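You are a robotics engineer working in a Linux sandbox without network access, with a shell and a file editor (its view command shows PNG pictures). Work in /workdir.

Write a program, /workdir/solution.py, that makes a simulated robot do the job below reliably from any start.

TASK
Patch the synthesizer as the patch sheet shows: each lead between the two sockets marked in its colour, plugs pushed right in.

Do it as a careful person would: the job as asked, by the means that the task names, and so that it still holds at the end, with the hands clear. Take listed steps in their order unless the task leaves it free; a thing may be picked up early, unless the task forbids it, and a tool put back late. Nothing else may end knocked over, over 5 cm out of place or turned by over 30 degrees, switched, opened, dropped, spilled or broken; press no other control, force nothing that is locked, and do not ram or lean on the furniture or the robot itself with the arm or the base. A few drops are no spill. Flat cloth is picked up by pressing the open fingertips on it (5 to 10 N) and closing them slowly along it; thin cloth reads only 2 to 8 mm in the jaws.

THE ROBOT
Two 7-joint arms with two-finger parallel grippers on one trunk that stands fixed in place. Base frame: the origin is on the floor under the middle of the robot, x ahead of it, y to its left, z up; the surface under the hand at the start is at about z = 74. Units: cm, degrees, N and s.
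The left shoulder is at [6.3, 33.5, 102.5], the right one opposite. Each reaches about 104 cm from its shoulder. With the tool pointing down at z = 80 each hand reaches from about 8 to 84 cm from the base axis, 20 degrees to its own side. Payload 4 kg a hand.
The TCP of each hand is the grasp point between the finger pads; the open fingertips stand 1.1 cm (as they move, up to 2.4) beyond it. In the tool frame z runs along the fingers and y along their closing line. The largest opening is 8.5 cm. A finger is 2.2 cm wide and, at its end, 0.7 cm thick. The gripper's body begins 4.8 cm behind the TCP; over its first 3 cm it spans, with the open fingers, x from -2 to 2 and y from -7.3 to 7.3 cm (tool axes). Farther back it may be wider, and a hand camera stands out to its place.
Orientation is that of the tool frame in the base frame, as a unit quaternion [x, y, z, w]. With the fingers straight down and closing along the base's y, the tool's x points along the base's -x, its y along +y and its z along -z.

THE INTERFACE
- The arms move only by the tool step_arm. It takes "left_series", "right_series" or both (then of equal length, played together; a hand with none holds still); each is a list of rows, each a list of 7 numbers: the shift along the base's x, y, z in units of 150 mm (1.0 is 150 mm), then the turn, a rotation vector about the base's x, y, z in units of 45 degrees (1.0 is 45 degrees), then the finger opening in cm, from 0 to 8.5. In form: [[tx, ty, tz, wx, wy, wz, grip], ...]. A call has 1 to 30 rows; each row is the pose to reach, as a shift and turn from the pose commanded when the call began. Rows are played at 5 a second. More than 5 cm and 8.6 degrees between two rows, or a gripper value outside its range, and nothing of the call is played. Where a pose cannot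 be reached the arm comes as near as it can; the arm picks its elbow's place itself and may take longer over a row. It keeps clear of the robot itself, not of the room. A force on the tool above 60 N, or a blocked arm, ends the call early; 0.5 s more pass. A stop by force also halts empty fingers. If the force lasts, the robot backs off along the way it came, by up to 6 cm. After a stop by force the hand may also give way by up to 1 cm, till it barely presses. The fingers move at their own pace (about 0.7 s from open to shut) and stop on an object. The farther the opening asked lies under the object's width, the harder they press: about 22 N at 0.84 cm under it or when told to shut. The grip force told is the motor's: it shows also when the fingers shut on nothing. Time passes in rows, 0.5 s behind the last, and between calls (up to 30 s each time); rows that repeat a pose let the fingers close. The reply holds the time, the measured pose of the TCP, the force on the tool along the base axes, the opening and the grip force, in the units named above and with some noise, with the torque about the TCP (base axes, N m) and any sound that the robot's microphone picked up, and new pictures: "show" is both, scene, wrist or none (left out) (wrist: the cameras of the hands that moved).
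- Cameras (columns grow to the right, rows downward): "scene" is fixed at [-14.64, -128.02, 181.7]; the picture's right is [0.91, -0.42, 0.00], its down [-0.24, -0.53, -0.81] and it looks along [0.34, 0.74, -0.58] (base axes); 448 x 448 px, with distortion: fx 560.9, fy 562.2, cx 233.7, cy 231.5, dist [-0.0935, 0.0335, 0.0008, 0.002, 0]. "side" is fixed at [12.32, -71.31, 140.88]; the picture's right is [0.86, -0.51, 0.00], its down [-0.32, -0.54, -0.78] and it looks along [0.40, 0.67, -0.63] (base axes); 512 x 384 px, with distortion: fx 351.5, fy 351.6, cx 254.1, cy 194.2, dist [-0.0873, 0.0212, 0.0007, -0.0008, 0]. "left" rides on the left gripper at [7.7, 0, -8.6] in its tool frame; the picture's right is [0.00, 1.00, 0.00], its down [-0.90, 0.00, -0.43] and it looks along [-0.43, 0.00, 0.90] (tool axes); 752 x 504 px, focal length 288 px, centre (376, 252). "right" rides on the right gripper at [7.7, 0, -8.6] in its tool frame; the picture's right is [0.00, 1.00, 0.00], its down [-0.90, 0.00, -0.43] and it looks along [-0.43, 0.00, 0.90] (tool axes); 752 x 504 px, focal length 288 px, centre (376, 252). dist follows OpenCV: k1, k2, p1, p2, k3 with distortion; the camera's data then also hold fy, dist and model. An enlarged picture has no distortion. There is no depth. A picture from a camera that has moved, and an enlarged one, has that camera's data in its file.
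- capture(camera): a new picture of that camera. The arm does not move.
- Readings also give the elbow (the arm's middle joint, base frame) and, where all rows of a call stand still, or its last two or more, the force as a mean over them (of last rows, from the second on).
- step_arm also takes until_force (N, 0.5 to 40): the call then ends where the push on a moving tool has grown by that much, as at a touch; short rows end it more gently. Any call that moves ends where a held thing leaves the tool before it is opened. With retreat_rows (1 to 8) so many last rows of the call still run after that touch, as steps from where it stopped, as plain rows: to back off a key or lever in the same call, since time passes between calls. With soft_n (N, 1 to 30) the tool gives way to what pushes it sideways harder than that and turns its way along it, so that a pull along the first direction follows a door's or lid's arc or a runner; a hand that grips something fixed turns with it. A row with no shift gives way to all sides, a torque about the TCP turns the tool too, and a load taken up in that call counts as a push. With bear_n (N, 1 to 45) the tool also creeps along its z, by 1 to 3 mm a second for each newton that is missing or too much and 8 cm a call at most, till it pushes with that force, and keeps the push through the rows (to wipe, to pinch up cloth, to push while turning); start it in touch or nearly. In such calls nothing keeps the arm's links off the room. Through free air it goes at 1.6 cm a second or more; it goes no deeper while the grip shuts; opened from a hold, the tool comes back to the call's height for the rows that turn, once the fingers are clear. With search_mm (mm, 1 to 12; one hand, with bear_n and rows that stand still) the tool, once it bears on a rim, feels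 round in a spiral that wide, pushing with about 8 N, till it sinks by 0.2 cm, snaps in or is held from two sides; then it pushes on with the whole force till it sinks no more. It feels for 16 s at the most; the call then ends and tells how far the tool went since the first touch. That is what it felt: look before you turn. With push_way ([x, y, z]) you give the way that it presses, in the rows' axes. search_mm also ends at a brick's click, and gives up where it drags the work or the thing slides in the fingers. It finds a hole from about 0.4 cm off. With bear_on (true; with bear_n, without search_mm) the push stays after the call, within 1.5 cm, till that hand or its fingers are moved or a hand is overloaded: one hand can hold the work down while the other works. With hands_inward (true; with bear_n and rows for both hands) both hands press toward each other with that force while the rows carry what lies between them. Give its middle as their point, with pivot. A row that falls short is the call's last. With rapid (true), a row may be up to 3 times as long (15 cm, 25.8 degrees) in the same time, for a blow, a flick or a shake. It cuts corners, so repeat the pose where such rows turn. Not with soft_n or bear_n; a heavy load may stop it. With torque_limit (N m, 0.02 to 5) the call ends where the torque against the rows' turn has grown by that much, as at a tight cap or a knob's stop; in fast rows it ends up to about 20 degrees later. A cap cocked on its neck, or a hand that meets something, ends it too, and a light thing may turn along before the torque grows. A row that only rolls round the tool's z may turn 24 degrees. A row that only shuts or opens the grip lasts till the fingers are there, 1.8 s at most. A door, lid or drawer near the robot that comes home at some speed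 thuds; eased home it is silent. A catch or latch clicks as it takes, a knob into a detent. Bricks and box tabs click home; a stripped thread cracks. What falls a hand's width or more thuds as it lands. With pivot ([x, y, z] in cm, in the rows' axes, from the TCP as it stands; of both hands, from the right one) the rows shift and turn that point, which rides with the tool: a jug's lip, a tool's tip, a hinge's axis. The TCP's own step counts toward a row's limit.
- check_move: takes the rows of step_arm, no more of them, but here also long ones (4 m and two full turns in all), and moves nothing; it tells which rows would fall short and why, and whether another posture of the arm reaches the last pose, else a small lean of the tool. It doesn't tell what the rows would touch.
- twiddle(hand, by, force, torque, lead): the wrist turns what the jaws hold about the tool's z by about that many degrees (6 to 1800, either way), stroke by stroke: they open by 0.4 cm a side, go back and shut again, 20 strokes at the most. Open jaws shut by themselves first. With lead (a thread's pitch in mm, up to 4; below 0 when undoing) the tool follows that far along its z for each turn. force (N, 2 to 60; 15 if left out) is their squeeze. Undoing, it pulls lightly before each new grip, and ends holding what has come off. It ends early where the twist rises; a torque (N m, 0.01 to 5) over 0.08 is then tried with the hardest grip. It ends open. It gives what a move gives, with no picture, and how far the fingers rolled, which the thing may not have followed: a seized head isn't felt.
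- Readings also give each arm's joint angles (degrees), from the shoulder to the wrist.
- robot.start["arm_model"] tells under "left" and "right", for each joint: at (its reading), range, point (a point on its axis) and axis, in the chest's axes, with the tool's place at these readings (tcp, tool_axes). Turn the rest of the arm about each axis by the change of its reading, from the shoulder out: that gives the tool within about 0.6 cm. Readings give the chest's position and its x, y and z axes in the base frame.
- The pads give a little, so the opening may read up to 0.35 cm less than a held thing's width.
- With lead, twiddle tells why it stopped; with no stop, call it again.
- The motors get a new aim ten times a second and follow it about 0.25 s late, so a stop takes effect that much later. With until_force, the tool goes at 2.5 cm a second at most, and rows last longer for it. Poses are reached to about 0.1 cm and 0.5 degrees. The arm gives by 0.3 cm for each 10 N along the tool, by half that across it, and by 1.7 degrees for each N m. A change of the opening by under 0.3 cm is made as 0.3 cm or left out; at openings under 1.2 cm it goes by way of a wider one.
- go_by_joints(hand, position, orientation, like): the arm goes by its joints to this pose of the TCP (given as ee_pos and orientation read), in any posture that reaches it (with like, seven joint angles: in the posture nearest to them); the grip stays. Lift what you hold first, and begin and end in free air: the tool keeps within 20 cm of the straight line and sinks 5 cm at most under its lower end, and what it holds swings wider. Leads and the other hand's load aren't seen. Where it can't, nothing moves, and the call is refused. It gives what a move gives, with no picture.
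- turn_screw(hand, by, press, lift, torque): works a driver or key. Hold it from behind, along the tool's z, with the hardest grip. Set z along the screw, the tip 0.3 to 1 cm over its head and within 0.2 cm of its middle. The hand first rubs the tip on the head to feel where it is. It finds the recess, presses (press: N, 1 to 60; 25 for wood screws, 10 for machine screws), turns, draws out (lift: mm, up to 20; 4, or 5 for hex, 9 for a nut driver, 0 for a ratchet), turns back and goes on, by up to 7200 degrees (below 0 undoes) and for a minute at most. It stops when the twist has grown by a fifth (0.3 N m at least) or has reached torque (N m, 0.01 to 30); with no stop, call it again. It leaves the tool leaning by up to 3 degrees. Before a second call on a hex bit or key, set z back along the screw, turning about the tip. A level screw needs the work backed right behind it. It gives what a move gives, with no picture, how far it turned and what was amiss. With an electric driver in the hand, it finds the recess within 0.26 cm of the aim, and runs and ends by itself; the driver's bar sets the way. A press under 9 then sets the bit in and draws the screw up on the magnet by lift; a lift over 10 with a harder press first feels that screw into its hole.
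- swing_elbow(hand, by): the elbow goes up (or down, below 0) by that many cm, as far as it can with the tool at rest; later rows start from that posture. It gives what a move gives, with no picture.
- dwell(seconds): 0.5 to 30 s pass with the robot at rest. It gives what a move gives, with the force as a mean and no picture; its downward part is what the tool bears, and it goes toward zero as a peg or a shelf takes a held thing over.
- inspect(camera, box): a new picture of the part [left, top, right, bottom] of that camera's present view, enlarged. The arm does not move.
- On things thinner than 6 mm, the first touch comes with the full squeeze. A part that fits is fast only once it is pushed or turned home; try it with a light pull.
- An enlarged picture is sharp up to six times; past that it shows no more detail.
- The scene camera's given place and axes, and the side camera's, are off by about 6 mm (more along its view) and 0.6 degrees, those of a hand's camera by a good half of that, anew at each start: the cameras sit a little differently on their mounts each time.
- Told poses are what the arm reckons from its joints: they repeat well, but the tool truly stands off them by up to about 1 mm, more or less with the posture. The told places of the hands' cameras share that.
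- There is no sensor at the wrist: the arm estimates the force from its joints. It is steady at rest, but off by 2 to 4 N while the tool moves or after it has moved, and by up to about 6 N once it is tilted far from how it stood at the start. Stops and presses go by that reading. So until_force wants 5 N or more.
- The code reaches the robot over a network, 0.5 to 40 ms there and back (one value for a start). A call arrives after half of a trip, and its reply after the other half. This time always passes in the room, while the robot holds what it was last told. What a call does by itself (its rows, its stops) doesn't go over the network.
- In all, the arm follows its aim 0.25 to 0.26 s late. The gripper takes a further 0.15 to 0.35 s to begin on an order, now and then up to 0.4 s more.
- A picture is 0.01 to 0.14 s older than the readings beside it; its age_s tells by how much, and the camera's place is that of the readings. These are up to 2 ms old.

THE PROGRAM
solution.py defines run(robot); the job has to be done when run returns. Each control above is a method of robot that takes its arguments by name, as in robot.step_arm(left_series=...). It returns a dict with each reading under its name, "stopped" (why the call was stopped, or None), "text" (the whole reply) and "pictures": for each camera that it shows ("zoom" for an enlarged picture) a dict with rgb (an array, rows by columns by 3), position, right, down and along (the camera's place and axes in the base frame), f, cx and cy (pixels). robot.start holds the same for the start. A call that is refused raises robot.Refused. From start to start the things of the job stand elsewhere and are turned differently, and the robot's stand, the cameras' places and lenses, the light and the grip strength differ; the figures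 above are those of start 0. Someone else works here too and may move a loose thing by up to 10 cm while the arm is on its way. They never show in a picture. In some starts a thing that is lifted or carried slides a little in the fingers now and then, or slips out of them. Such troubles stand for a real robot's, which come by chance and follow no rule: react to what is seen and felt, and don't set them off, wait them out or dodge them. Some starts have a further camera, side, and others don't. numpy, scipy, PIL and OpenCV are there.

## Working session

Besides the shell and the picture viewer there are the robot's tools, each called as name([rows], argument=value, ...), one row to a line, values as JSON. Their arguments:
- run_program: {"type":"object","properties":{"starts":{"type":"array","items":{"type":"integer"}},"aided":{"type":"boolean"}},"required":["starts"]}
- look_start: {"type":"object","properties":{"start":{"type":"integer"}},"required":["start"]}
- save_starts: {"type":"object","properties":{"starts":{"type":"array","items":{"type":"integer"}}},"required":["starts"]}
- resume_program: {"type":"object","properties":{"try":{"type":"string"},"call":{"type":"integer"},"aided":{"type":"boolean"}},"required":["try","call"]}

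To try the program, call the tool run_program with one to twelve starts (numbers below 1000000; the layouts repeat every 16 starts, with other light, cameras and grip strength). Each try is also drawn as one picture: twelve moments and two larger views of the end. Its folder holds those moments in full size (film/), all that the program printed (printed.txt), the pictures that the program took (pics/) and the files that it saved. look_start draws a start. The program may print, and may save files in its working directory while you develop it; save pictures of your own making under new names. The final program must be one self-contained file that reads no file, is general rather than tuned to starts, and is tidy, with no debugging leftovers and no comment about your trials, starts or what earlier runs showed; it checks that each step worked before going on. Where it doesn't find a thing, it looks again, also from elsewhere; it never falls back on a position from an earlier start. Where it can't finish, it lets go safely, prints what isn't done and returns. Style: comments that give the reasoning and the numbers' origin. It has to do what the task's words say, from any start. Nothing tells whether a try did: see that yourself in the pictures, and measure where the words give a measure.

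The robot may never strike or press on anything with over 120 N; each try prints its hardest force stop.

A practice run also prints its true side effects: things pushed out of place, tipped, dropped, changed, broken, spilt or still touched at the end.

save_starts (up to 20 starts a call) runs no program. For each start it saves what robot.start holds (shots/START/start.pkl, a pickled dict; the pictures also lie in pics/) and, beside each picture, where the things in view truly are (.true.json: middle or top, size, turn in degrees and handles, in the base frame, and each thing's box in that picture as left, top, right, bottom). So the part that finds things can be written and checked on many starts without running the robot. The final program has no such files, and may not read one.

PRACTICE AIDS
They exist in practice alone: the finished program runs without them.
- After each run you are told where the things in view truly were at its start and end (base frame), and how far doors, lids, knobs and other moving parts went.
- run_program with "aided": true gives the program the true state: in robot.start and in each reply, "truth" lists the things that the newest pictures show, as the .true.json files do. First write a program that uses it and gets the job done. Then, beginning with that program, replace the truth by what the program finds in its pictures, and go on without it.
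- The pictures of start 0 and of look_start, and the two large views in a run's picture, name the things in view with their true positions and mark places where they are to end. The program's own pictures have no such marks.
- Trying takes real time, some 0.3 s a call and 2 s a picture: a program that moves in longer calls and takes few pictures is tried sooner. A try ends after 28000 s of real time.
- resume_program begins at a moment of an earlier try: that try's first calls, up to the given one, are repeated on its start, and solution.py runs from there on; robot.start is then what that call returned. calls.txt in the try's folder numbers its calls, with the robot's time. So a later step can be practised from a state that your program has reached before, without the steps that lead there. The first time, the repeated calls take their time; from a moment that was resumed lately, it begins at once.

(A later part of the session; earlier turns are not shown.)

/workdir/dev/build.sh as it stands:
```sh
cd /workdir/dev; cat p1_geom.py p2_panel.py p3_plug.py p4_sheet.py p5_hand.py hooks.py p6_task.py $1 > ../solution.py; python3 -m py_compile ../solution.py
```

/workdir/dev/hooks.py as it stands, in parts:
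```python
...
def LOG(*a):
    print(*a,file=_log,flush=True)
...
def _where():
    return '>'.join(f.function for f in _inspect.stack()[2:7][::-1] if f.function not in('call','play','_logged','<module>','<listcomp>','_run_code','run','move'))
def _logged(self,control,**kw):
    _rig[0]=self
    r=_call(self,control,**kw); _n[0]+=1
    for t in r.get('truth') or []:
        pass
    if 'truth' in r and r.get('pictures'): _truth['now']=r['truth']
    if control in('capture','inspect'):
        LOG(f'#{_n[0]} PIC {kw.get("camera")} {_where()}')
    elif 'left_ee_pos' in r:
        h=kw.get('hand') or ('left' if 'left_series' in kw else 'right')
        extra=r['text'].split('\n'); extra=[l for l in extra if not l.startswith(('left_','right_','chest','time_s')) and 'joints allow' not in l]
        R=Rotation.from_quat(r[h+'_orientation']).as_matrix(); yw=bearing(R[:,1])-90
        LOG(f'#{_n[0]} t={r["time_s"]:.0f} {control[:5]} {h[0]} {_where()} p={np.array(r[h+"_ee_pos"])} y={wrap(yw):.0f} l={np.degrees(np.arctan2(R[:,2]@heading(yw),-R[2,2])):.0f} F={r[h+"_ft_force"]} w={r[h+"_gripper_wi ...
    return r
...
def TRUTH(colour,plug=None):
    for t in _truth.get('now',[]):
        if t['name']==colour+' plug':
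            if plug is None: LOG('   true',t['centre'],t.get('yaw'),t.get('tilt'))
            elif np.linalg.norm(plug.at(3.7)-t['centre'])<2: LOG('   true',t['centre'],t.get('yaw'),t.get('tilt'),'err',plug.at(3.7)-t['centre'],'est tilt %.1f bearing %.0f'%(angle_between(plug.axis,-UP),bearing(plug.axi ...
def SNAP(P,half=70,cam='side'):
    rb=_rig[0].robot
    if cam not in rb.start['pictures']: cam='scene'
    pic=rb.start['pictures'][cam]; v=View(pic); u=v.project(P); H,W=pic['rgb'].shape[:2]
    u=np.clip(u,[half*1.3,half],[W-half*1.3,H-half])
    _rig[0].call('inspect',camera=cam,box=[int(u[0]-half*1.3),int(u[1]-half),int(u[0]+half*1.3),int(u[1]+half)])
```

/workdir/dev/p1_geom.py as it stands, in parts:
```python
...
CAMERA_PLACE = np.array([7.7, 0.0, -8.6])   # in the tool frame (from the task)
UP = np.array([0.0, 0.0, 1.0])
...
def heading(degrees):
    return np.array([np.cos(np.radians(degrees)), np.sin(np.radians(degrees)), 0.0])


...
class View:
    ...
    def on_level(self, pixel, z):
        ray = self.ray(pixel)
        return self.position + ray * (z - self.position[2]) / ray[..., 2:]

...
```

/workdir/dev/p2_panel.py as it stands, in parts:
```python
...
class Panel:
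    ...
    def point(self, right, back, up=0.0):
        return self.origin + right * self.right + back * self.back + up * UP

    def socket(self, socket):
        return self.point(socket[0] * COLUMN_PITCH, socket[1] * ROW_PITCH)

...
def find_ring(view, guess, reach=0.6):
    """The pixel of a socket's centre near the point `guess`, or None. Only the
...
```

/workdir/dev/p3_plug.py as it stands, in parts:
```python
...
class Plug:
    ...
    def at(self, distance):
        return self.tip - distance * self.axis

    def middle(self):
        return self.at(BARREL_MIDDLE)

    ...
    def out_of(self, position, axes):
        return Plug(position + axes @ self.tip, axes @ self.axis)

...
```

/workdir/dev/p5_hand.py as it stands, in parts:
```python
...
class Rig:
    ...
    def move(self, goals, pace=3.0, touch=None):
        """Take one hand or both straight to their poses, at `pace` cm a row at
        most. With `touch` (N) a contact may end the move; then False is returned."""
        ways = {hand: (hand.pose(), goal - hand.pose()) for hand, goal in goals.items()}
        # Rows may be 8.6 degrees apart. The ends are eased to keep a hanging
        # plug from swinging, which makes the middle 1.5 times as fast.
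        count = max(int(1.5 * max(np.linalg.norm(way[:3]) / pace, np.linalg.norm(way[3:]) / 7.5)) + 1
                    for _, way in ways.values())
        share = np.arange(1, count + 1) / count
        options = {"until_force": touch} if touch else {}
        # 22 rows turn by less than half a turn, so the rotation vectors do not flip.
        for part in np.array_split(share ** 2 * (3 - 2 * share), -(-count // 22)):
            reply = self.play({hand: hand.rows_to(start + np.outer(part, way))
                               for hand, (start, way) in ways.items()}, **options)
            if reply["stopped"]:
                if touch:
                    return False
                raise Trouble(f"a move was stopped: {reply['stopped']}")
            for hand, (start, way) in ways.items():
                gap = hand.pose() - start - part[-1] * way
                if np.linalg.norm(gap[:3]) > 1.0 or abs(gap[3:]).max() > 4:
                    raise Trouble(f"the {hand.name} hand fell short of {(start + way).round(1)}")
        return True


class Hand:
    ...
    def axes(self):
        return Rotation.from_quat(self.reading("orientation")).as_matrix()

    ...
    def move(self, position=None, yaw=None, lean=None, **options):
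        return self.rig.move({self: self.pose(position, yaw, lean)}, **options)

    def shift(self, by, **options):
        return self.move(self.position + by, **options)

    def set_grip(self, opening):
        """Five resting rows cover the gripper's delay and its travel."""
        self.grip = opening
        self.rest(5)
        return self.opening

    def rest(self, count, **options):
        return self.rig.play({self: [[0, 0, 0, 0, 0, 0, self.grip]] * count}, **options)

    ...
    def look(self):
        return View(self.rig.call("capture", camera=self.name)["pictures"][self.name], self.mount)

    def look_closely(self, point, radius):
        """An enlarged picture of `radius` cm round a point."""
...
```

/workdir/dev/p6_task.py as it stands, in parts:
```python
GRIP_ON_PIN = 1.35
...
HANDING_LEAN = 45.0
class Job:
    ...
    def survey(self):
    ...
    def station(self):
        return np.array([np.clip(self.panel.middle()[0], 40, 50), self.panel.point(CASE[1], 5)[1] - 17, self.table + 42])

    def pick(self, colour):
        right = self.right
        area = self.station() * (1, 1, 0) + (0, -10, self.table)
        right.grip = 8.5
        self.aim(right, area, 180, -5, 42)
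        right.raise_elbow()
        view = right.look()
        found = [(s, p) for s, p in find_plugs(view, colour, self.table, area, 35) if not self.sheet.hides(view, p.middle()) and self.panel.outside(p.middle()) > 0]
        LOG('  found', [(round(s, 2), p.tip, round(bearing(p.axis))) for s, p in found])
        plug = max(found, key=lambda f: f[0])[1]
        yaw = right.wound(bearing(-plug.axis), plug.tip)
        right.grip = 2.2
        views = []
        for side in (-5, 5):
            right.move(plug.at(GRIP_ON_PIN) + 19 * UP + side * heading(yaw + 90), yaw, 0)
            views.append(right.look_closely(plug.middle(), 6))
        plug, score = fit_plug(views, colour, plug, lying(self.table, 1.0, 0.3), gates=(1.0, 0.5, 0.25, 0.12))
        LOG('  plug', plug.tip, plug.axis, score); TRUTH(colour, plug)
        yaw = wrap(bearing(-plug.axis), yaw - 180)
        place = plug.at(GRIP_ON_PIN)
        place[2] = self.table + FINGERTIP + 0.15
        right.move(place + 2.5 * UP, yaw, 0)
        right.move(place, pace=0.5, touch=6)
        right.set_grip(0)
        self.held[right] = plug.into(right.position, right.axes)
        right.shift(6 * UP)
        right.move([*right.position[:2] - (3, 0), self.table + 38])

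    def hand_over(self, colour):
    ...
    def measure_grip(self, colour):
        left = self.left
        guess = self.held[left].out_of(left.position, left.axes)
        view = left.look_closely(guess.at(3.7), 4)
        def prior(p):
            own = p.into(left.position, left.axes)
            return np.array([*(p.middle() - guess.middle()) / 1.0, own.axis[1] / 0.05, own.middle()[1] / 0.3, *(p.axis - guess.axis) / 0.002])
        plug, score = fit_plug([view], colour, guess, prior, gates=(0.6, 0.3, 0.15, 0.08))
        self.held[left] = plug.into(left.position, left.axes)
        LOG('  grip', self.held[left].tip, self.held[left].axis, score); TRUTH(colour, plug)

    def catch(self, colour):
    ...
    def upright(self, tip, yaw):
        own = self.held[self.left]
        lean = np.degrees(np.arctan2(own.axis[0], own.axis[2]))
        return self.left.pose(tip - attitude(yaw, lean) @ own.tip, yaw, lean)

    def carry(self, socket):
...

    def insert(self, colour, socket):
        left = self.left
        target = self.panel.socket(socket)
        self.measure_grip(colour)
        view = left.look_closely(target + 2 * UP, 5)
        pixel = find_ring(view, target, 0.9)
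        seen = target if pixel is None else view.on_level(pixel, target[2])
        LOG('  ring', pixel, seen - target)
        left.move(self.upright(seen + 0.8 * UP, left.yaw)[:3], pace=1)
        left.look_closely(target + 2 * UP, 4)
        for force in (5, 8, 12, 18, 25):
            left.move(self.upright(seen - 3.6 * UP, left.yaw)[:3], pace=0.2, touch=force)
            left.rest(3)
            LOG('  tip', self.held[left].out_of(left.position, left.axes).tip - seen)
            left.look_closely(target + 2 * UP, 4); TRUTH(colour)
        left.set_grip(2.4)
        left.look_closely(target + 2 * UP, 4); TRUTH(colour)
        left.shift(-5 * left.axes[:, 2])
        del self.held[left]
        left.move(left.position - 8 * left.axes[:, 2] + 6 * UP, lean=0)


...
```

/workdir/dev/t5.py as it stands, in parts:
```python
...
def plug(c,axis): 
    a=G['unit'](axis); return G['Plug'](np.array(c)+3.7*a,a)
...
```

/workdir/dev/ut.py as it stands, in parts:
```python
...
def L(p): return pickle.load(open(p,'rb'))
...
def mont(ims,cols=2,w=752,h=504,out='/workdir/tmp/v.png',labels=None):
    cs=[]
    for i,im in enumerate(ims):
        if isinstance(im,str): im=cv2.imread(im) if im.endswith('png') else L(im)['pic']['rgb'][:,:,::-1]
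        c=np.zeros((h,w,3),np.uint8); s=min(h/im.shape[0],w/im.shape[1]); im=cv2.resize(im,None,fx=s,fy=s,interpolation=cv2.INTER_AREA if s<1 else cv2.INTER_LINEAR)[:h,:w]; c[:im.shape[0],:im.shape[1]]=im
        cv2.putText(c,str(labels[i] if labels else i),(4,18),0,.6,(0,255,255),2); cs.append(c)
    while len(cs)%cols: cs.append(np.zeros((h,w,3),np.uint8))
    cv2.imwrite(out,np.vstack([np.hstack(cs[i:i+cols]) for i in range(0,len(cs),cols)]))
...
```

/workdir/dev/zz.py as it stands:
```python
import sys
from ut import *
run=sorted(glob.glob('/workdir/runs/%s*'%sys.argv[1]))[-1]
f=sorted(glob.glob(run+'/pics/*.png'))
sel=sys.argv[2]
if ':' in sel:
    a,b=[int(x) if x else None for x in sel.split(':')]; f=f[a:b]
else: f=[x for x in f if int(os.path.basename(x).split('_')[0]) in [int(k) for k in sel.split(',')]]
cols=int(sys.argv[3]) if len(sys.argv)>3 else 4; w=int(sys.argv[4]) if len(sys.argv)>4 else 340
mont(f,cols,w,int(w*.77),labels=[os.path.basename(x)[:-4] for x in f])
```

View /workdir/tmp/v.png

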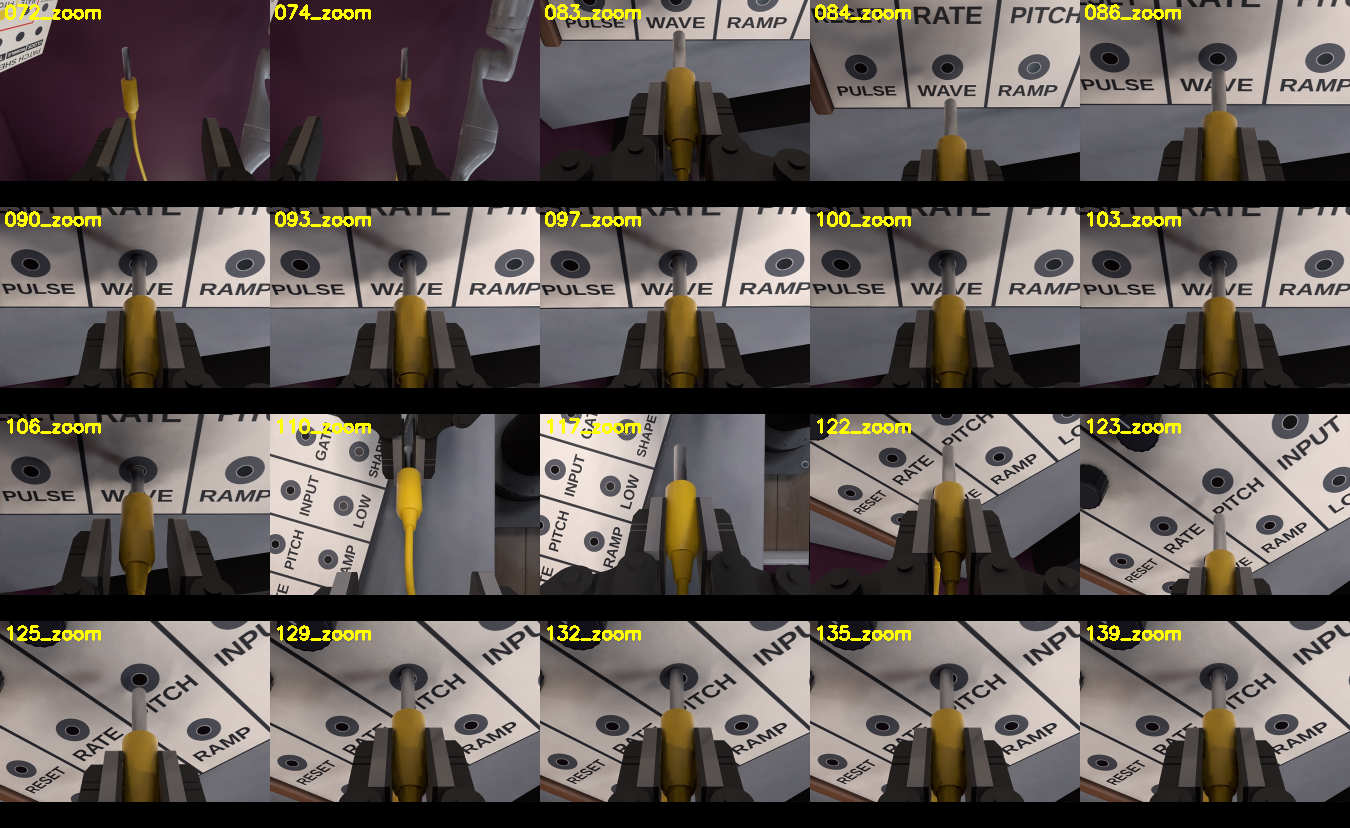

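```bash
cd /workdir/dev; python3 - <<'E'
s=open('p5_hand.py').read()
s=s.replace('''                if np.linalg.norm(gap[:3]) > 1.0 or''','''                if np.linalg.norm(gap[:3]) > 1.0 + (touch or 0) / 20 or''')
open('p5_hand.py','w').write(s)
s=open('p6_task.py').read()
s=s.replace("score); TRUTH(colour, plug)\n        yaw = wrap","score); TRUTH(colour, plug); RECORD('lying', views, colour, plug)\n        yaw = wrap")
s=s.replace("score); TRUTH(colour, plug)\n        place, yaw, lean = taking","score); TRUTH(colour, plug); RECORD('handing', [view], colour, plug)\n        place, yaw, lean = taking")
s=s.replace("self.held[left].axis, score); TRUTH(colour, plug)","self.held[left].axis, score); TRUTH(colour, plug); RECORD('grip', [view], colour, plug)")
s=s.replace("score); TRUTH(colour, plug)\n        place = plug.at(GRIP_ON_PIN) - 1.5","score); TRUTH(colour, plug); RECORD('hanging', views, colour, plug)\n        place = plug.at(GRIP_ON_PIN) - 1.5")
s=s[:s.index("    def insert(self")]+'''    def tip(self):
        return self.held[self.left].out_of(self.left.position, self.left.axes).tip

    def insert(self, colour, socket):
        left = self.left
        target = self.panel.socket(socket)
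        self.measure_grip(colour)
        view = left.look_closely(target + 2 * UP, 5)
        pixel = find_ring(view, target, 0.9)
        seen = target if pixel is None else view.on_level(pixel, target[2])
        LOG('  ring', pixel, seen - target)
        spot = seen - 1.6 * heading(left.yaw)
        left.move(self.upright(spot + 1.0 * UP, left.yaw)[:3], pace=1)
        left.shift(-2.2 * UP, pace=0.2, touch=5)
        camera = left.position + left.axes @ CAMERA_PLACE
        ray = self.tip() - camera
        error = ray * (seen[2] - self.tip()[2]) / ray[2]
        self.held[left].tip += error @ left.axes
        LOG('  touch', error, self.held[left].tip)
        left.look_closely(target + 2 * UP, 4); TRUTH(colour, self.held[left].out_of(left.position, left.axes))
        left.shift(0.7 * UP)
        left.move(self.upright(seen + 0.6 * UP, left.yaw)[:3], pace=1)
        left.shift(-2.4 * UP, pace=0.2, touch=6)
        LOG('  tip', self.tip() - seen)
        left.look_closely(target + 2 * UP, 4); TRUTH(colour, self.held[left].out_of(left.position, left.axes))
        if self.tip()[2] > seen[2] - 0.5:
            left.rest(3, bear_n=8, search_mm=5, push_way=[0, 0, -1])
            LOG('  tip', self.tip() - seen)
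        for force in (12, 20, 32):
            left.move(left.position * (1, 1, 0) + self.upright(seen - 4.4 * UP, left.yaw)[2] * UP, pace=0.25, touch=force)
            LOG('  tip', self.tip() - seen)
            left.look_closely(target + 2 * UP, 4); TRUTH(colour, self.held[left].out_of(left.position, left.axes))
        left.set_grip(2.4)
        left.look_closely(target + 2 * UP, 4); TRUTH(colour)
        left.shift(-5 * left.axes[:, 2])
        del self.held[left]
        left.move(left.position - 8 * left.axes[:, 2] + 6 * UP, lean=0)


def run(robot):
    job = Job(robot)
    job.survey()
    for colour in ("yellow", "green", "red", "blue", "purple"):
        first, second = job.patch[colour]
        job.pick(colour)
        job.right.move(job.station(), 90, 0)
        job.right.move(job.station(), 90, HANDING_LEAN)
        job.hand_over(colour)
        job.catch(colour)
        job.carry(first)
        job.insert(colour, first)
        job.hand_over(colour)
        job.right.move(job.right.position + (0, -20, 8))
        job.left.move(job.panel.socket(second) + 20 * UP, job.panel.yaw + 135, 0)
        job.rig.move({job.left: job.upright(job.panel.socket(second) + 3 * UP, job.panel.yaw + 135)})
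        job.insert(colour, second)
        job.left.move(job.panel.point(13, -3, 30), 120, 0)
        job.left.look(); TRUTH(colour)
        SNAP(job.panel.socket((3,0)) + 6 * UP, 70)
        job.left.move(job.panel.point(13, -3, 36))
'''
open('p6_task.py','w').write(s)
s=open('hooks.py').read()
s+='''def RECORD(kind,views,colour,plug):
    ts=[t for t in _truth.get('now',[]) if t['name']==colour+' plug' and np.linalg.norm(plug.at(3.7)-t['centre'])<2]
    hand=_rig[0].readings
    _pickle.dump(dict(kind=kind,views=[dict(v.picture,position=v.position,right=v.axes[:,0],down=v.axes[:,1],along=v.axes[:,2]) for v in views],colour=colour,tip=plug.tip,axis=plug.axis,truth=ts[0] if ts else None),open('rec_%03d_%s.pkl'%(_n[0],kind),'wb'))
'''
s=s.replace('''' | '.join(extra))''','''' | '.join(extra).replace('the force on the tool changed by as much as was asked; the commanded pose now lies on the row\\'s line, as far along as the tool got','force').replace('; the commanded pose is now the measured one',''))''')
s=s.replace('''        LOG(f'#{_n[0]} PIC {kw.get("camera")} {_where()}')''','''        LOG(f'#{_n[0]} PIC {kw.get("camera")} {_where()}')''')
open('hooks.py','w').write(s)
E
sh build.sh
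```

```text
(no output)
```

run_program(starts=[0], aided=true)

```text
start 0: the program crashed; ended at 154 s after 80 calls; force stops 0; side effects: yellow lead b is still touched; picture: runs/010_start0/film.png
truly, at the start (base frame, cm): red patch lead middle [54.5, -33.8, 74.4]; red plug middle [43.3, -35.6, 74.7], turned -92.0 degrees; red plug middle [43.5, -31.7, 74.7], turned 88.0 degrees; yellow patch lead middle [48.7, -15.0, 74.3]; yellow plug middle [37.6, -17.0, 74.7], turned -90.0 degrees; yellow plug middle [37.6, -13.0, 74.7], turned 90.0 degrees; green patch lead middle [45.9, -7.5, 74.3]; green plug middle [34.8, -9.7, 74.7], turned -89.0 degrees; green plug middle [34.7, -5.8, 74.7], turned 92.0 degrees; blue patch lead middle [52.6, -40.5, 74.3]; blue plug middle [41.6, -42.9, 74.7], turned -86.0 degrees; blue plug middle [41.4, -39.0, 74.7], turned 94.0 degrees; purple patch lead middle [55.0, -20.9, 74.3]; purple plug middle [44.4, -24.6, 74.7], turned -81.0 degrees; purple plug middle [43.7, -20.7, 74.7], turned 99.0 degrees; synthesizer amp knob middle [46.8, 5.2, 80.0], turned to 135.0 degrees (shut 0.0, open 270.0)
truly, at the end (base frame, cm): red patch lead middle [54.5, -33.8, 74.4]; red plug middle [43.3, -35.6, 74.7], turned -92.0 degrees; red plug middle [43.5, -31.7, 74.7], turned 88.0 degrees; yellow patch lead middle [34.9, 28.7, 90.2]; yellow plug middle [42.6, 28.7, 79.9], turned 163.0 degrees; yellow plug middle [33.5, 17.8, 93.0], turned 12.0 degrees; green patch lead middle [45.9, -7.5, 74.3]; green plug middle [34.8, -9.7, 74.7], turned -89.0 degrees; green plug middle [34.7, -5.8, 74.7], turned 92.0 degrees; blue patch lead middle [52.6, -40.5, 74.3]; blue plug middle [41.6, -42.9, 74.7], turned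 -86.0 degrees; blue plug middle [41.4, -39.0, 74.7], turned 94.0 degrees; purple patch lead middle [55.0, -20.9, 74.3]; purple plug middle [44.4, -24.6, 74.7], turned -81.0 degrees; purple plug middle [43.7, -20.7, 74.7], turned 99.0 degrees; synthesizer wobble knob middle [52.9, 25.5, 80.0], turned to 135.0 degrees (shut 0.0, open 270.0)
truly, parts that move: synthesizer amp knob turns from 0 (shut) to 270 (open) degrees: 135 at the start, 135 to 135 on the way, 135 at the end; synthesizer tone knob turns from 0 (shut) to 270 (open) degrees: 135 at the start, 135 to 135 on the way, 135 at the end; synthesizer filter knob turns from 0 (shut) to 270 (open) degrees: 135 at the start, 135 to 135 on the way, 135 at the end; synthesizer envelope knob turns from 0 (shut) to 270 (open) degrees: 135 at the start, 135 to 135 on the way, 135 at the end; synthesizer clock knob turns from 0 (shut) to 270 (open) degrees: 135 at the start, 135 to 135 on the way, 135 at the end; synthesizer wobble knob turns from 0 (shut) to 270 (open) degrees: 135 at the start, 135 to 135 on the way, 135 at the end
Traceback (most recent call last):
  File "solution.py", line 985, in run
    job.insert(colour, first)
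    ~~~~~~~~~~^^^^^^^^^^^^^^^
  File "solution.py", line 969, in insert
    left.shift(-5 * left.axes[:, 2])
    ~~~~~~~~~~^^^^^^^^^^^^^^^^^^^^^^
  File "solution.py", line 693, in shift
    return self.move(self.position + by, **options)
           ~~~~~~~~~^^^^^^^^^^^^^^^^^^^^^^^^^^^^^^^
  File "solution.py", line 690, in move
    return self.rig.move({self: self.pose(position, yaw, lean)}, **options)
           ~~~~~~~~~~~~~^^^^^^^^^^^^^^^^^^^^^^^^^^^^^^^^^^^^^^^^^^^^^^^^^^^
  File "solution.py", line 632, in move
    raise Trouble(f"the {hand.name} hand fell short of {(start + way).round(1)}")
<run_path>.Trouble: the left hand fell short of [ 44.4  28.1  86.6 163.3  20.2]
```

```bash
cd /workdir/runs/010_start0; sed -n '/insert>measure_grip/,$p' log.txt | grep -v PIC | sed 's/ q=[-0-9 ]*//; s/step_ //' | cut -c1-220; cd /workdir/dev; python3 zz.py 010 -6: 6 225
```

```text
  grip [1.5  0.1  6.92] [ 0.34 -0.    0.94] 0.748657357679914
   true [43.0, 28.5, 86.1] 163.0 0 err [-0.91  0.23 -0.88] est tilt 0.4 bearing 56
  ring [379.58 189.25] [0.02 0.12 0.  ]
#65 t=133 l insert p=[45.05 28.04 87.2 ] y=163 l=20 F=[0.1, 1.1, -0.7] w=1.39
#66 t=137 l insert>shift p=[45.06 27.95 85.26] y=163 l=20 F=[1.8, 0.8, 0.1] w=1.39stopped in row 17 (left hand): force
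  touch [ 0.77 -0.23  0.9 ] [1.95 0.09 5.79]
   true [45.0, 28.0, 82.9] 163.0 0 err [-0.11 -0.09 -0.05] est tilt 0.4 bearing 55
#68 t=137 l insert>shift p=[45.03 27.99 85.94] y=163 l=20 F=[1.2, 1.6, -1.7] w=1.39
#69 t=139 l insert p=[42.7  28.68 85.87] y=163 l=20 F=[0.0, 0.0, -1.5] w=1.39
#70 t=142 l insert>shift p=[42.7  28.67 84.15] y=163 l=20 F=[-1.2, 0.1, -0.3] w=1.39stopped in row 16 (left hand): force
  tip [-0.04 -0.08 -1.11]
   true [42.6, 28.7, 81.8] 163.0 1 err [-0.08 -0.1  -0.06] est tilt 0.5 bearing -118
#72 t=145 l insert p=[42.68 28.65 83.34] y=163 l=20 F=[-0.6, 0.5, -0.2] w=1.39stopped in row 10 (left hand): force
  tip [-0.05 -0.05 -1.92]
   true [42.6, 28.7, 81.0] 163.0 0 err [-0.1  -0.1  -0.07] est tilt 0.0 bearing 156
#74 t=148 l insert p=[42.66 28.61 82.29] y=163 l=20 F=[-2.1, -1.7, -0.1] w=1.39heard: snap | stopped in row 12 (left hand): force
  tip [-0.06 -0.07 -2.97]
   true [42.6, 28.6, 79.9] 163.0 0 err [-0.12 -0.03 -0.02] est tilt 0.3 bearing 92
#76 t=150 l insert p=[42.75 28.61 81.85] y=163 l=20 F=[-5.4, -0.8, 22.5] w=1.39
  tip [ 0.03 -0.08 -3.41]
   true [42.6, 28.7, 79.9] 163.0 0 err [-0.03 -0.13 -0.46] est tilt 0.2 bearing 100
#78 t=152 l insert>set_grip>rest p=[42.75 28.61 81.86] y=163 l=20 F=[-0.9, 0.9, -0.3] w=2.38
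   true [42.6, 28.7, 79.9] 163.0 0
   true [33.5, 17.8, 93.0] 12.0 43
#80 t=154 l insert>shift p=[44.38 28.26 85.54] y=163 l=20 F=[1.5, 1.4, -2.7] w=2.38
```

View /workdir/tmp/v.png

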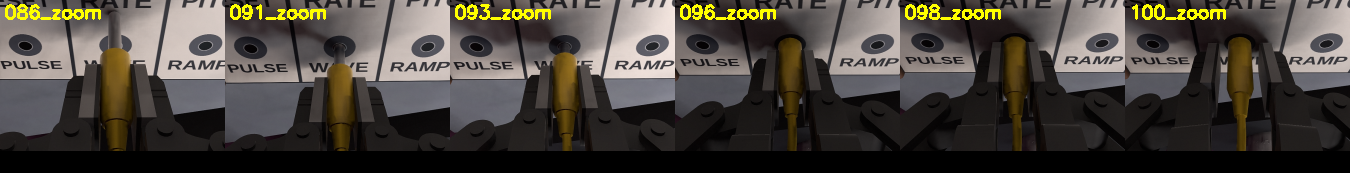

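```bash
cd /workdir/dev; python3 - <<'E'
s=open('p6_task.py').read()
old=s[s.index("        for force in (12, 20, 32):"):s.index("        left.set_grip(2.4)")]
new='''        left.shift(-4.2 * UP, pace=0.3, touch=28)
        LOG('  tip', self.tip() - seen)
'''
s=s.replace(old,new)
s=s.replace("left.move(self.upright(spot + 1.0 * UP, left.yaw)[:3], pace=1)\n        left.shift(-2.2 * UP, pace=0.2, touch=5)","left.move(self.upright(spot + 1.0 * UP, left.yaw)[:3], pace=1)\n        left.shift(-2.8 * UP, pace=0.2, touch=5)")
open('p6_task.py','w').write(s)
E
sh build.sh
```

```text
(no output)
```

run_program(starts=[0], aided=true)

```text
start 0: the program crashed; ended at 589 s after 318 calls; force stops 0; side effects: blue lead b is still touched; picture: runs/011_start0/film.png
truly, at the start (base frame, cm): red patch lead middle [54.5, -33.8, 74.4]; red plug middle [43.3, -35.6, 74.7], turned -92.0 degrees; red plug middle [43.5, -31.7, 74.7], turned 88.0 degrees; yellow patch lead middle [48.7, -15.0, 74.3]; yellow plug middle [37.6, -17.0, 74.7], turned -90.0 degrees; yellow plug middle [37.6, -13.0, 74.7], turned 90.0 degrees; green patch lead middle [45.9, -7.5, 74.3]; green plug middle [34.8, -9.7, 74.7], turned -89.0 degrees; green plug middle [34.7, -5.8, 74.7], turned 92.0 degrees; blue patch lead middle [52.6, -40.5, 74.3]; blue plug middle [41.6, -42.9, 74.7], turned -86.0 degrees; blue plug middle [41.4, -39.0, 74.7], turned 94.0 degrees; purple patch lead middle [55.0, -20.9, 74.3]; purple plug middle [44.4, -24.6, 74.7], turned -81.0 degrees; purple plug middle [43.7, -20.7, 74.7], turned 99.0 degrees; synthesizer amp knob middle [46.8, 5.2, 80.0], turned to 135.0 degrees (shut 0.0, open 270.0)
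truly, at the end (base frame, cm): red patch lead middle [45.2, 22.7, 87.3]; red plug middle [43.0, 11.9, 79.9], turned 51.0 degrees; red plug middle [44.1, 33.7, 79.9], turned 168.0 degrees; yellow patch lead middle [39.6, 26.3, 82.8]; yellow plug middle [42.6, 28.7, 80.0], turned 159.0 degrees; yellow plug middle [46.0, 22.1, 79.9], turned 49.0 degrees; green patch lead middle [45.9, 22.6, 87.3]; green plug middle [44.5, 17.0, 79.9], turned 50.0 degrees; green plug middle [41.1, 23.6, 79.9], turned 164.0 degrees; blue patch lead middle [29.5, 17.1, 86.7]; blue plug middle [38.8, 19.4, 79.9], turned -137.0 degrees; blue plug middle [30.5, 7.9, 92.9], turned 12.0 degrees; purple patch lead middle [55.0, -20.9, 74.3]; purple plug middle [44.4, -24.6, 74.7], turned -81.0 degrees; purple plug middle [43.7, -20.7, 74.7], turned 99.0 degrees; synthesizer middle [46.0, 19.3, 76.8], turned -107.0 degrees
truly, parts that move: synthesizer amp knob turns from 0 (shut) to 270 (open) degrees: 135 at the start, 135 to 135 on the way, 135 at the end; synthesizer tone knob turns from 0 (shut) to 270 (open) degrees: 135 at the start, 135 to 135 on the way, 135 at the end; synthesizer filter knob turns from 0 (shut) to 270 (open) degrees: 135 at the start, 135 to 135 on the way, 135 at the end; synthesizer envelope knob turns from 0 (shut) to 270 (open) degrees: 135 at the start, 135 to 135 on the way, 135 at the end; synthesizer clock knob turns from 0 (shut) to 270 (open) degrees: 135 at the start, 135 to 135 on the way, 135 at the end; synthesizer wobble knob turns from 0 (shut) to 270 (open) degrees: 135 at the start, 135 to 135 on the way, 135 at the end
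Traceback (most recent call last):
  File "solution.py", line 983, in run
    job.insert(colour, first)
    ~~~~~~~~~~^^^^^^^^^^^^^^^
  File "solution.py", line 967, in insert
    left.shift(-5 * left.axes[:, 2])
    ~~~~~~~~~~^^^^^^^^^^^^^^^^^^^^^^
  File "solution.py", line 693, in shift
    return self.move(self.position + by, **options)
           ~~~~~~~~~^^^^^^^^^^^^^^^^^^^^^^^^^^^^^^^
  File "solution.py", line 690, in move
    return self.rig.move({self: self.pose(position, yaw, lean)}, **options)
           ~~~~~~~~~~~~~^^^^^^^^^^^^^^^^^^^^^^^^^^^^^^^^^^^^^^^^^^^^^^^^^^^
  File "solution.py", line 632, in move
    raise Trouble(f"the {hand.name} hand fell short of {(start + way).round(1)}")
<run_path>.Trouble: the left hand fell short of [ 41.3  18.3  86.6 163.3  20.2]
```

```bash
cd /workdir/runs/011_start0; grep -E "^  (tip|touch|ring|grip|hanging|handing|plug)|heard|reach" log.txt | sed 's/ q=[-0-9 ]*//; s/step_ //; s/p=\[.*F=/F=/' | cut -c1-130; tail -8 log.txt | cut -c1-200; grep -n "SNAP" log.txt; ls pics | grep -E "left.png" | tr '\n' ' '
```

```text
  touch 79.19
#27 t=54 swing r pick>raise_elbow F=[0.4, 0.5, 0.0] w=8.51right hand out of reach, approached as far as the arm can: row 1
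  plug [ 34.17 -16.89  74.2 ] [-1.   -0.   -0.01] 0.8942486085343229
  handing [-0.09 -0.6  -0.34] 1.0611581280252083 0.9476744186046512
  grip [1.66 0.07 6.32] [ 0.34 -0.    0.94] 0.7929606625258799
  hanging [0.09 1.   0.63] 0.9050445103857567
  hanging [-0.06  0.56  0.35] 0.8584615384615385
  grip [1.48 0.07 6.82] [ 0.34 -0.    0.94] 0.7699018538713195
  ring [379.25 188.51] [0.02 0.11 0.  ]
  touch [ 0.67 -0.2   0.78] [1.87 0.07 5.85]
  tip [-0.03 -0.04 -1.23]
#73 t=147 l insert>shift F=[4.6, -0.7, -7.3] w=1.39heard: snap | stopped in row 16 (left hand): force
  tip [ 0.01 -0.07 -3.27]
  handing [ 0.   -0.49 -0.28] 2.0729184282038227 0.9631067961165048
  grip [1.69 0.11 6.53] [0.34 0.   0.94] 0.8634772462077013
  grip [1.61 0.11 6.76] [0.34 0.   0.94] 0.8574277168494516
  ring [384.12 188.39] [0.02 0.04 0.  ]
  touch [ 0.3  -0.55  0.71] [1.96 0.1  5.88]
  tip [-0.   -0.07 -1.09]
#98 t=187 l insert>shift F=[-2.0, -1.3, 0.3] w=1.39heard: snap | stopped in row 18 (left hand): force
  tip [ 0.01 -0.12 -3.51]
#108 t=200 swing r pick>raise_elbow F=[0.8, 0.2, -0.8] w=8.51right hand out of reach, approached as far as the arm can: row 1
  plug [31.34 -5.82 74.18] [-1.   -0.03 -0.  ] 0.921455938697318
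  handing [-0.09 -0.58 -0.35] 0.9520283066707028 0.9385796545105566
  grip [1.74 0.08 6.38] [ 0.34 -0.    0.94] 0.8947368421052632
  hanging [0.16 1.49 0.84] 0.9118541033434651
  hanging [-0.03  0.62  0.5 ] 0.9054878048780488
  grip [1.86 0.04 6.3 ] [ 0.34 -0.    0.94] 0.5667420814479638
  ring None [0. 0. 0.]
  touch [ 0.43 -0.12  0.5 ] [2.11 0.04 5.68]
  tip [ 0.02 -0.01 -1.1 ]
#154 t=290 l insert>shift F=[-0.7, 0.8, -0.3] w=1.39heard: snap | stopped in row 16 (left hand): force
  tip [ 0.03 -0.04 -2.98]
  handing [-0.13 -0.39 -0.09] 3.331805474957477 0.951171875
  grip [1.7  0.12 6.48] [0.35 0.01 0.94] 0.9608323133414932
  grip [1.44 0.1  7.06] [0.35 0.01 0.94] 0.48760261841519453
  ring [387.85 183.84] [-0.   -0.09  0.  ]
  touch [ 0.34 -0.64  0.8 ] [1.84 0.09 6.06]
  tip [-0.07  0.02 -1.32]
#179 t=330 l insert>shift F=[-1.1, 0.7, 1.0] w=1.39heard: snap | stopped in row 15 (left hand): force
  tip [-0.08  0.01 -2.99]
#189 t=344 swing r pick>raise_elbow F=[0.3, 0.1, 0.0] w=8.51right hand out of reach, approached as far as the arm can: row 1
  plug [ 40.11 -31.51  74.13] [-1.    0.03 -0.01] 0.9186046511627907
  handing [-0.05 -0.59 -0.06] 0.7229246770306601 0.947265625
  grip [1.7  0.17 6.39] [0.34 0.01 0.94] 0.7888067581837381
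  hanging [-0.17  0.61  0.17] 0.9244186046511628
  hanging [-0.19  0.51  0.13] 0.9203539823008849
  grip [1.74 0.11 6.38] [0.34 0.01 0.94] 0.8222958057395143
  ring [377.78 187.95] [0.08 0.21 0.  ]
  touch [ 0.27 -0.08  0.32] [1.9  0.11 5.98]
  tip [ 0.03 -0.1  -1.21]
#235 t=434 l insert>shift F=[-0.1, -1.8, 0.6] w=1.39heard: snap | stopped in row 19 (left hand): force
  tip [ 0.14 -0.14 -3.57]
  handing [-0.04 -0.41 -0.33] 1.795529059994376 0.9611650485436893
  grip [1.74 0.07 6.21] [ 0.34 -0.    0.94] 0.8689057421451788
  grip [1.71 0.05 6.43] [ 0.34 -0.    0.94] 0.856453558504222
  ring [394.25 184.49] [-0.06 -0.18  0.  ]
  touch [ 0.24 -0.43  0.56] [1.99 0.04 5.73]
  tip [ 0.04 -0.03 -1.07]
#260 t=473 l insert>shift F=[-0.5, 2.2, 2.2] w=1.39heard: snap | stopped in row 18 (left hand): force
  tip [ 0.1  -0.11 -3.38]
#270 t=488 swing r pick>raise_elbow F=[0.9, 0.2, -0.2] w=8.51right hand out of reach, approached as far as the arm can: row 1
  plug [ 38.17 -43.09  74.24] [-1.   -0.07 -0.01] 0.9169960474308301
  handing [-0.08 -0.53 -0.35] 1.6892624705496997 0.9326923076923077
  grip [1.74 0.08 6.26] [ 0.34 -0.    0.94] 0.8902857142857142
  hanging [0.21 1.3  0.54] 0.9186046511627907
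  hanging [0.01 0.52 0.31] 0.9181286549707602
  grip [1.08 0.04 6.71] [ 0.34 -0.    0.94] 0.6687788136543766
  ring None [0. 0. 0.]
  touch [ 0.52 -0.15  0.57] [1.39 0.04 5.99]
  tip [-0.05 -0.05  0.  ]
  tip [-0.56  0.15 -0.11]
  tip [-0.64  0.47 -3.41]
  tip [-0.56  0.15 -0.11]
#315 t=586 step_ l insert>shift p=[39.64 18.83 81.84] y=163 l=20 F=[-7.7, 1.7, 28.0] w=1.32 q=54 50 54 101 -36 72 31 
  tip [-0.64  0.47 -3.41]
#316 t=588 step_ l insert>set_grip>rest p=[39.67 18.79 81.86] y=163 l=20 F=[1.0, -0.9, -2.4] w=2.41 q=54 50 54 101 -36 72 31 
#317 PIC left insert>look_closely
   true [38.6, 19.3, 79.9] -137.0 90
   true [30.5, 7.9, 92.9] 12.0 44
#318 t=589 step_ l insert>shift p=[41.37 18.35 85.32] y=163 l=20 F=[1.0, 1.6, -2.6] w=2.44 q=53 48 55 96 -33 77 28 
152:#105 PIC side _run_module_as_main>SNAP
270:#186 PIC side _run_module_as_main>SNAP
388:#267 PIC side _run_module_as_main>SNAP
000_left.png 003_left.png 006_left.png 015_left.png 018_left.png 020_left.png 023_left.png 129_left.png 220_left.png 307_left.png 
```

```bash
cd /workdir/dev; ls ../runs/011_start0/pics/*.png | tail -8 | xargs -n1 basename | tr '\n' ' '; python3 - <<'E'
from ut import *
f=sorted(glob.glob('../runs/011_start0/pics/*.png')); n=[os.path.basename(x) for x in f]
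sel=[]
for k in ('129_left.png','220_left.png','307_left.png'):
    i=n.index(k); sel+=[cv2.imread(f[i])[60:400,150:600],f[i+1]]
sel+=f[-6:]
mont(sel,4,340,260)
E
```

```text
334_zoom.png 339_zoom.png 341_zoom.png 349_zoom.png 350_zoom.png 353_zoom.png 357_zoom.png 362_zoom.png 
```

View /workdir/tmp/v.png

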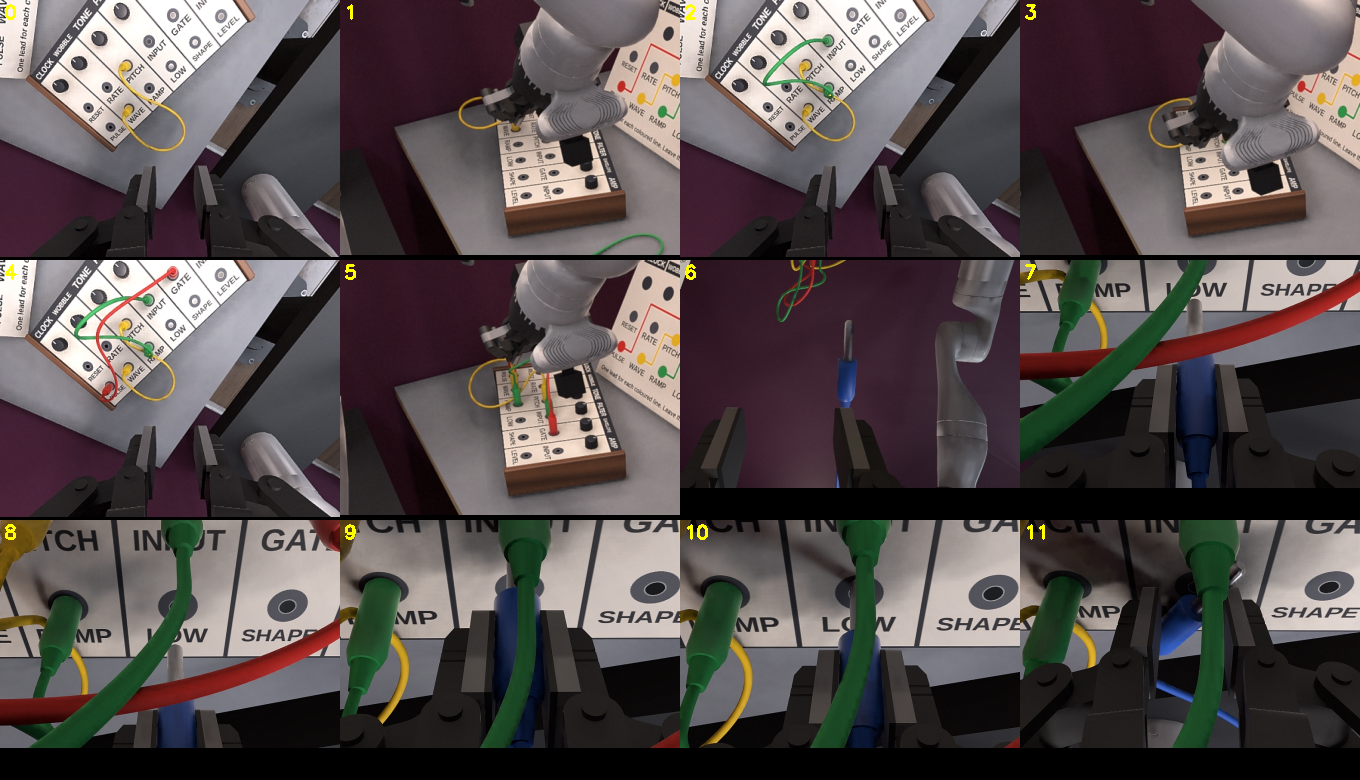

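```bash
cd /workdir/dev; cat > t6.py <<'E'
from ut import *
G={}; exec(''.join(open(f).read() for f in('p1_geom.py','p2_panel.py')),G)
s=L('../shots/0/start.pkl'); m=s['arm_model']['left']
print(type(m), m.keys() if isinstance(m,dict) else len(m))
print(json.dumps(m,default=lambda x:np.round(x,2).tolist())[:1100])
for k in range(16):
    s=L(f'../shots/{k}/start.pkl'); am=s['arm_model']
    th={}
    for f in glob.glob(f'../shots/{k}/pics/*.true.json'):
        for t in json.load(open(f))['things']: th[(t['name'],tuple(t['centre']))]=t
    plugs=[t for t in th.values() if t['name'].endswith('plug')]
    best={}
    for t in plugs:
        c=np.array(t['centre']); d=np.hypot(c[0]-2.35-6.3,c[1]+33.5); best.setdefault(t['name'][0],[]).append(round(d))
    print(k,np.round(s['chest position'],1),best)
E
python3 t6.py
```

```text
<class 'dict'> dict_keys(['at', 'range', 'point', 'axis', 'slides', 'tcp', 'tool_axes'])
{"at": [29.11, 38.66, -8.47, 44.13, 5.32, 97.5, 144.94], "range": [[-175.0, 175.0], [-126.0, 126.0], [-175.0, 175.0], [2.0, 145.0], [-175.0, 175.0], [-117.0, 117.0], [-175.0, 175.0]], "point": [[6.0, 33.0, -12.84], [6.26, 33.47, 0.0], [18.05, 27.63, 16.43], [29.17, 20.73, 32.91], [45.71, 8.34, 35.69], [54.3, 2.3, 37.07], [54.29, 2.28, 20.32]], "axis": [[0.0, 0.0, -1.0], [0.4864, 0.8737, 0.0], [0.5458, -0.3039, 0.7809], [0.5817, 0.8082, -0.0921], [0.8117, -0.5694, 0.1303], [0.5743, 0.8187, -0.0002], [-0.0003, 0.0, -1.0]], "slides": [false, false, false, false, false, false, false], "tcp": [54.28, 2.28, 6.12], "tool_axes": [[-1.0, -0.0002, 0.0003], [-0.0002, 1.0, 0.0], [-0.0003, 0.0, -1.0]]}
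0 [ -0.   -0.  102.5] {'r': [35, 35], 'y': [33, 35], 'g': [35, 38], 'b': [34, 33], 'p': [37, 37]}
1 [ -0.   -0.  102.5] {'r': [30, 32], 'y': [32, 35], 'g': [45, 47], 'b': [30, 29], 'p': [28, 30]}
2 [ -0.   -0.  102.5] {'r': [34, 33], 'y': [33, 35], 'g': [35, 38], 'b': [31, 30], 'p': [29, 31]}
3 [ -0.   -0.  102.5] {'r': [25, 26], 'y': [39, 42], 'g': [48, 50], 'b': [34, 34], 'p': [35, 37]}
4 [  0.    0.  102.5] {'r': [30, 30], 'y': [36, 39], 'g': [43, 47], 'b': [34, 34], 'p': [32, 34]}
5 [ -0.    0.  102.5] {'r': [30, 33], 'y': [40, 43], 'g': [51, 54], 'b': [29, 30], 'p': [34, 37]}
6 [ -0.   -0.  102.5] {'r': [18, 19], 'y': [32, 35], 'g': [42, 45], 'b': [31, 31], 'p': [28, 30]}
7 [ -0.    0.  102.5] {'r': [32, 34], 'y': [40, 43], 'g': [54, 57], 'b': [30, 31], 'p': [35, 38]}
8 [  0.   -0.  102.5] {'r': [35, 37], 'y': [32, 35], 'g': [38, 40], 'b': [23, 21], 'p': [28, 31]}
9 [  0.   -0.  102.5] {'r': [31, 31], 'y': [33, 35], 'g': [49, 50], 'b': [35, 34], 'p': [31, 32]}
10 [  0.    0.  102.5] {'r': [28, 30], 'y': [40, 43], 'g': [47, 50], 'b': [31, 31], 'p': [34, 37]}
11 [ -0.    0.  102.5] {'r': [41, 41], 'y': [42, 44], 'g': [56, 58], 'b': [45, 44], 'p': [42, 43]}
12 [ -0.    0.  102.5] {'r': [25, 24], 'y': [33, 35], 'g': [39, 43], 'b': [40, 39], 'p': [35, 36]}
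13 [  0.    0.  102.5] {'r': [29, 30], 'y': [32, 35], 'g': [45, 47], 'b': [30, 30], 'p': [28, 30]}
14 [  0.   -0.  102.5] {'r': [25, 23], 'y': [36, 39], 'g': [45, 47], 'b': [36, 35], 'p': [32, 34]}
15 [ -0.   -0.  102.5] {'r': [35, 35], 'y': [33, 35], 'g': [42, 43], 'b': [35, 34], 'p': [31, 32]}
```

```bash
cd /workdir/dev; cat > t7.py <<'E'
from ut import *
from scipy.optimize import least_squares
G={}; exec(''.join(open(f).read() for f in('p1_geom.py','p2_panel.py','p3_plug.py')),G)
Plug,View=G['Plug'],G['View']
recs=[L(f) for f in sorted(glob.glob('../runs/01[01]*/rec_*.pkl')) if 'grip' not in f]
def prof(p): return ([(p[0],p[1]),(p[0]+.1,p[2]),(p[3],p[2]),(p[4],p[5]),(p[6],p[7])],[(6.3,p[8]),(7.4,p[9])])
p=np.array([3.0,.62,.70,6.05,6.3,.6,6.6,.42,.46,.28])
for r in recs:
    r['V']=[View(v) for v in r['views']]; c=np.array(r['truth']['centre']); a=np.array(r['axis'])
    if r['kind']=='lying': a=G['unit'](a*[1,1,0])
    if r['kind']=='hanging': a=G['unit'](a*[.5,.5,1])
    if r['kind']=='handing':
        t=np.radians(r['truth']['tilt']); a=G['unit'](a*[1,1,0])*np.sin(t)-G['UP']*np.cos(t)
    r['T']=Plug(c+3.7*a,a); r['P']=r['T']
for it in range(4):
    G['PROFILE']=prof(p); data=[]
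    for r in recs:
        T=r['T']; ray=G['unit'](T.middle()-r['V'][0].position)
        pri=lambda q:np.array([(q.middle()-T.middle())@ray/.01,(q.middle()-T.middle())@T.axis/.02,*(q.axis-T.axis)/.005])
        r['P'],s=G['fit_plug'](r['V'],r['colour'],r['P'],pri,gates=(.4,.2))
        for v in r['V']:
            e=G['edge_pixels'](v,r['colour'],T.middle(),3.6); e=e[abs(G['outline_gap'](v,r['P'],e))<.2]; data.append((v,r['P'],e[::len(e)//150+1]))
    def f(x):
        G['PROFILE']=prof(x); return np.concatenate([G['outline_gap'](*d) for d in data]+[(x-p)*.3])
    p=least_squares(f,p,loss='soft_l1',f_scale=.03,diff_step=2e-3,max_nfev=8).x; print(p.round(3).tolist())
G['PROFILE']=prof(p)
for r in recs:
    T=r['T']; q,s=G['fit_plug'](r['V'],r['colour'],T,lambda q:(q.axis-T.axis)/.2,gates=(.6,.3,.15))
    print(r['kind'],r['colour'],q.at(3.7)-T.at(3.7),'%.1f %.2f'%(G['angle_between'](q.axis,T.axis),s))
E
time python3 t7.py
```

```text
[3.013, 0.263, 0.68, 5.914, 6.382, 0.543, 6.451, 0.418, 0.397, 0.294]
[3.029, 0.263, 0.668, 5.899, 6.363, 0.544, 6.416, 0.418, 0.344, 0.3]
[3.048, 0.263, 0.667, 5.898, 6.39, 0.54, 6.416, 0.418, 0.338, 0.311]
[3.052, 0.263, 0.659, 5.909, 6.429, 0.53, 6.416, 0.418, 0.271, 0.324]
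lying yellow [ 0.14  0.04 -0.32] 0.5 0.72
handing yellow [-0.06  0.04  0.3 ] 1.4 0.96
hanging yellow [0.04 0.51 0.17] 1.8 0.49
lying yellow [ 0.15  0.13 -0.35] 2.0 0.72
handing yellow [-0.06  0.02  0.2 ] 1.1 0.96
hanging yellow [-0.04  0.22  0.1 ] 1.3 0.56
handing yellow [-0.04  0.03  0.46] 2.5 0.96
lying green [ 0.25  0.09 -0.46] 2.5 0.79
handing green [-0.12 -0.02  0.06] 1.5 0.96
hanging green [-0.01  0.32 -0.01] 1.6 0.87
handing green [-0.08  0.09  0.33] 2.3 0.96
lying red [ 0.18  0.1  -0.41] 2.3 0.73
handing red [-0.03  0.05  0.28] 2.0 0.96
hanging red [0.08 0.46 0.08] 1.7 0.48
handing red [-0.03  0.04  0.38] 2.4 0.96
lying blue [ 0.12  0.05 -0.26] 1.1 0.76
handing blue [-0.1   0.05  0.15] 1.2 0.96
hanging blue [-0.07  0.2   0.02] 1.9 0.79
real	0m13.771s
user	0m15.135s
sys	0m0.236s
```

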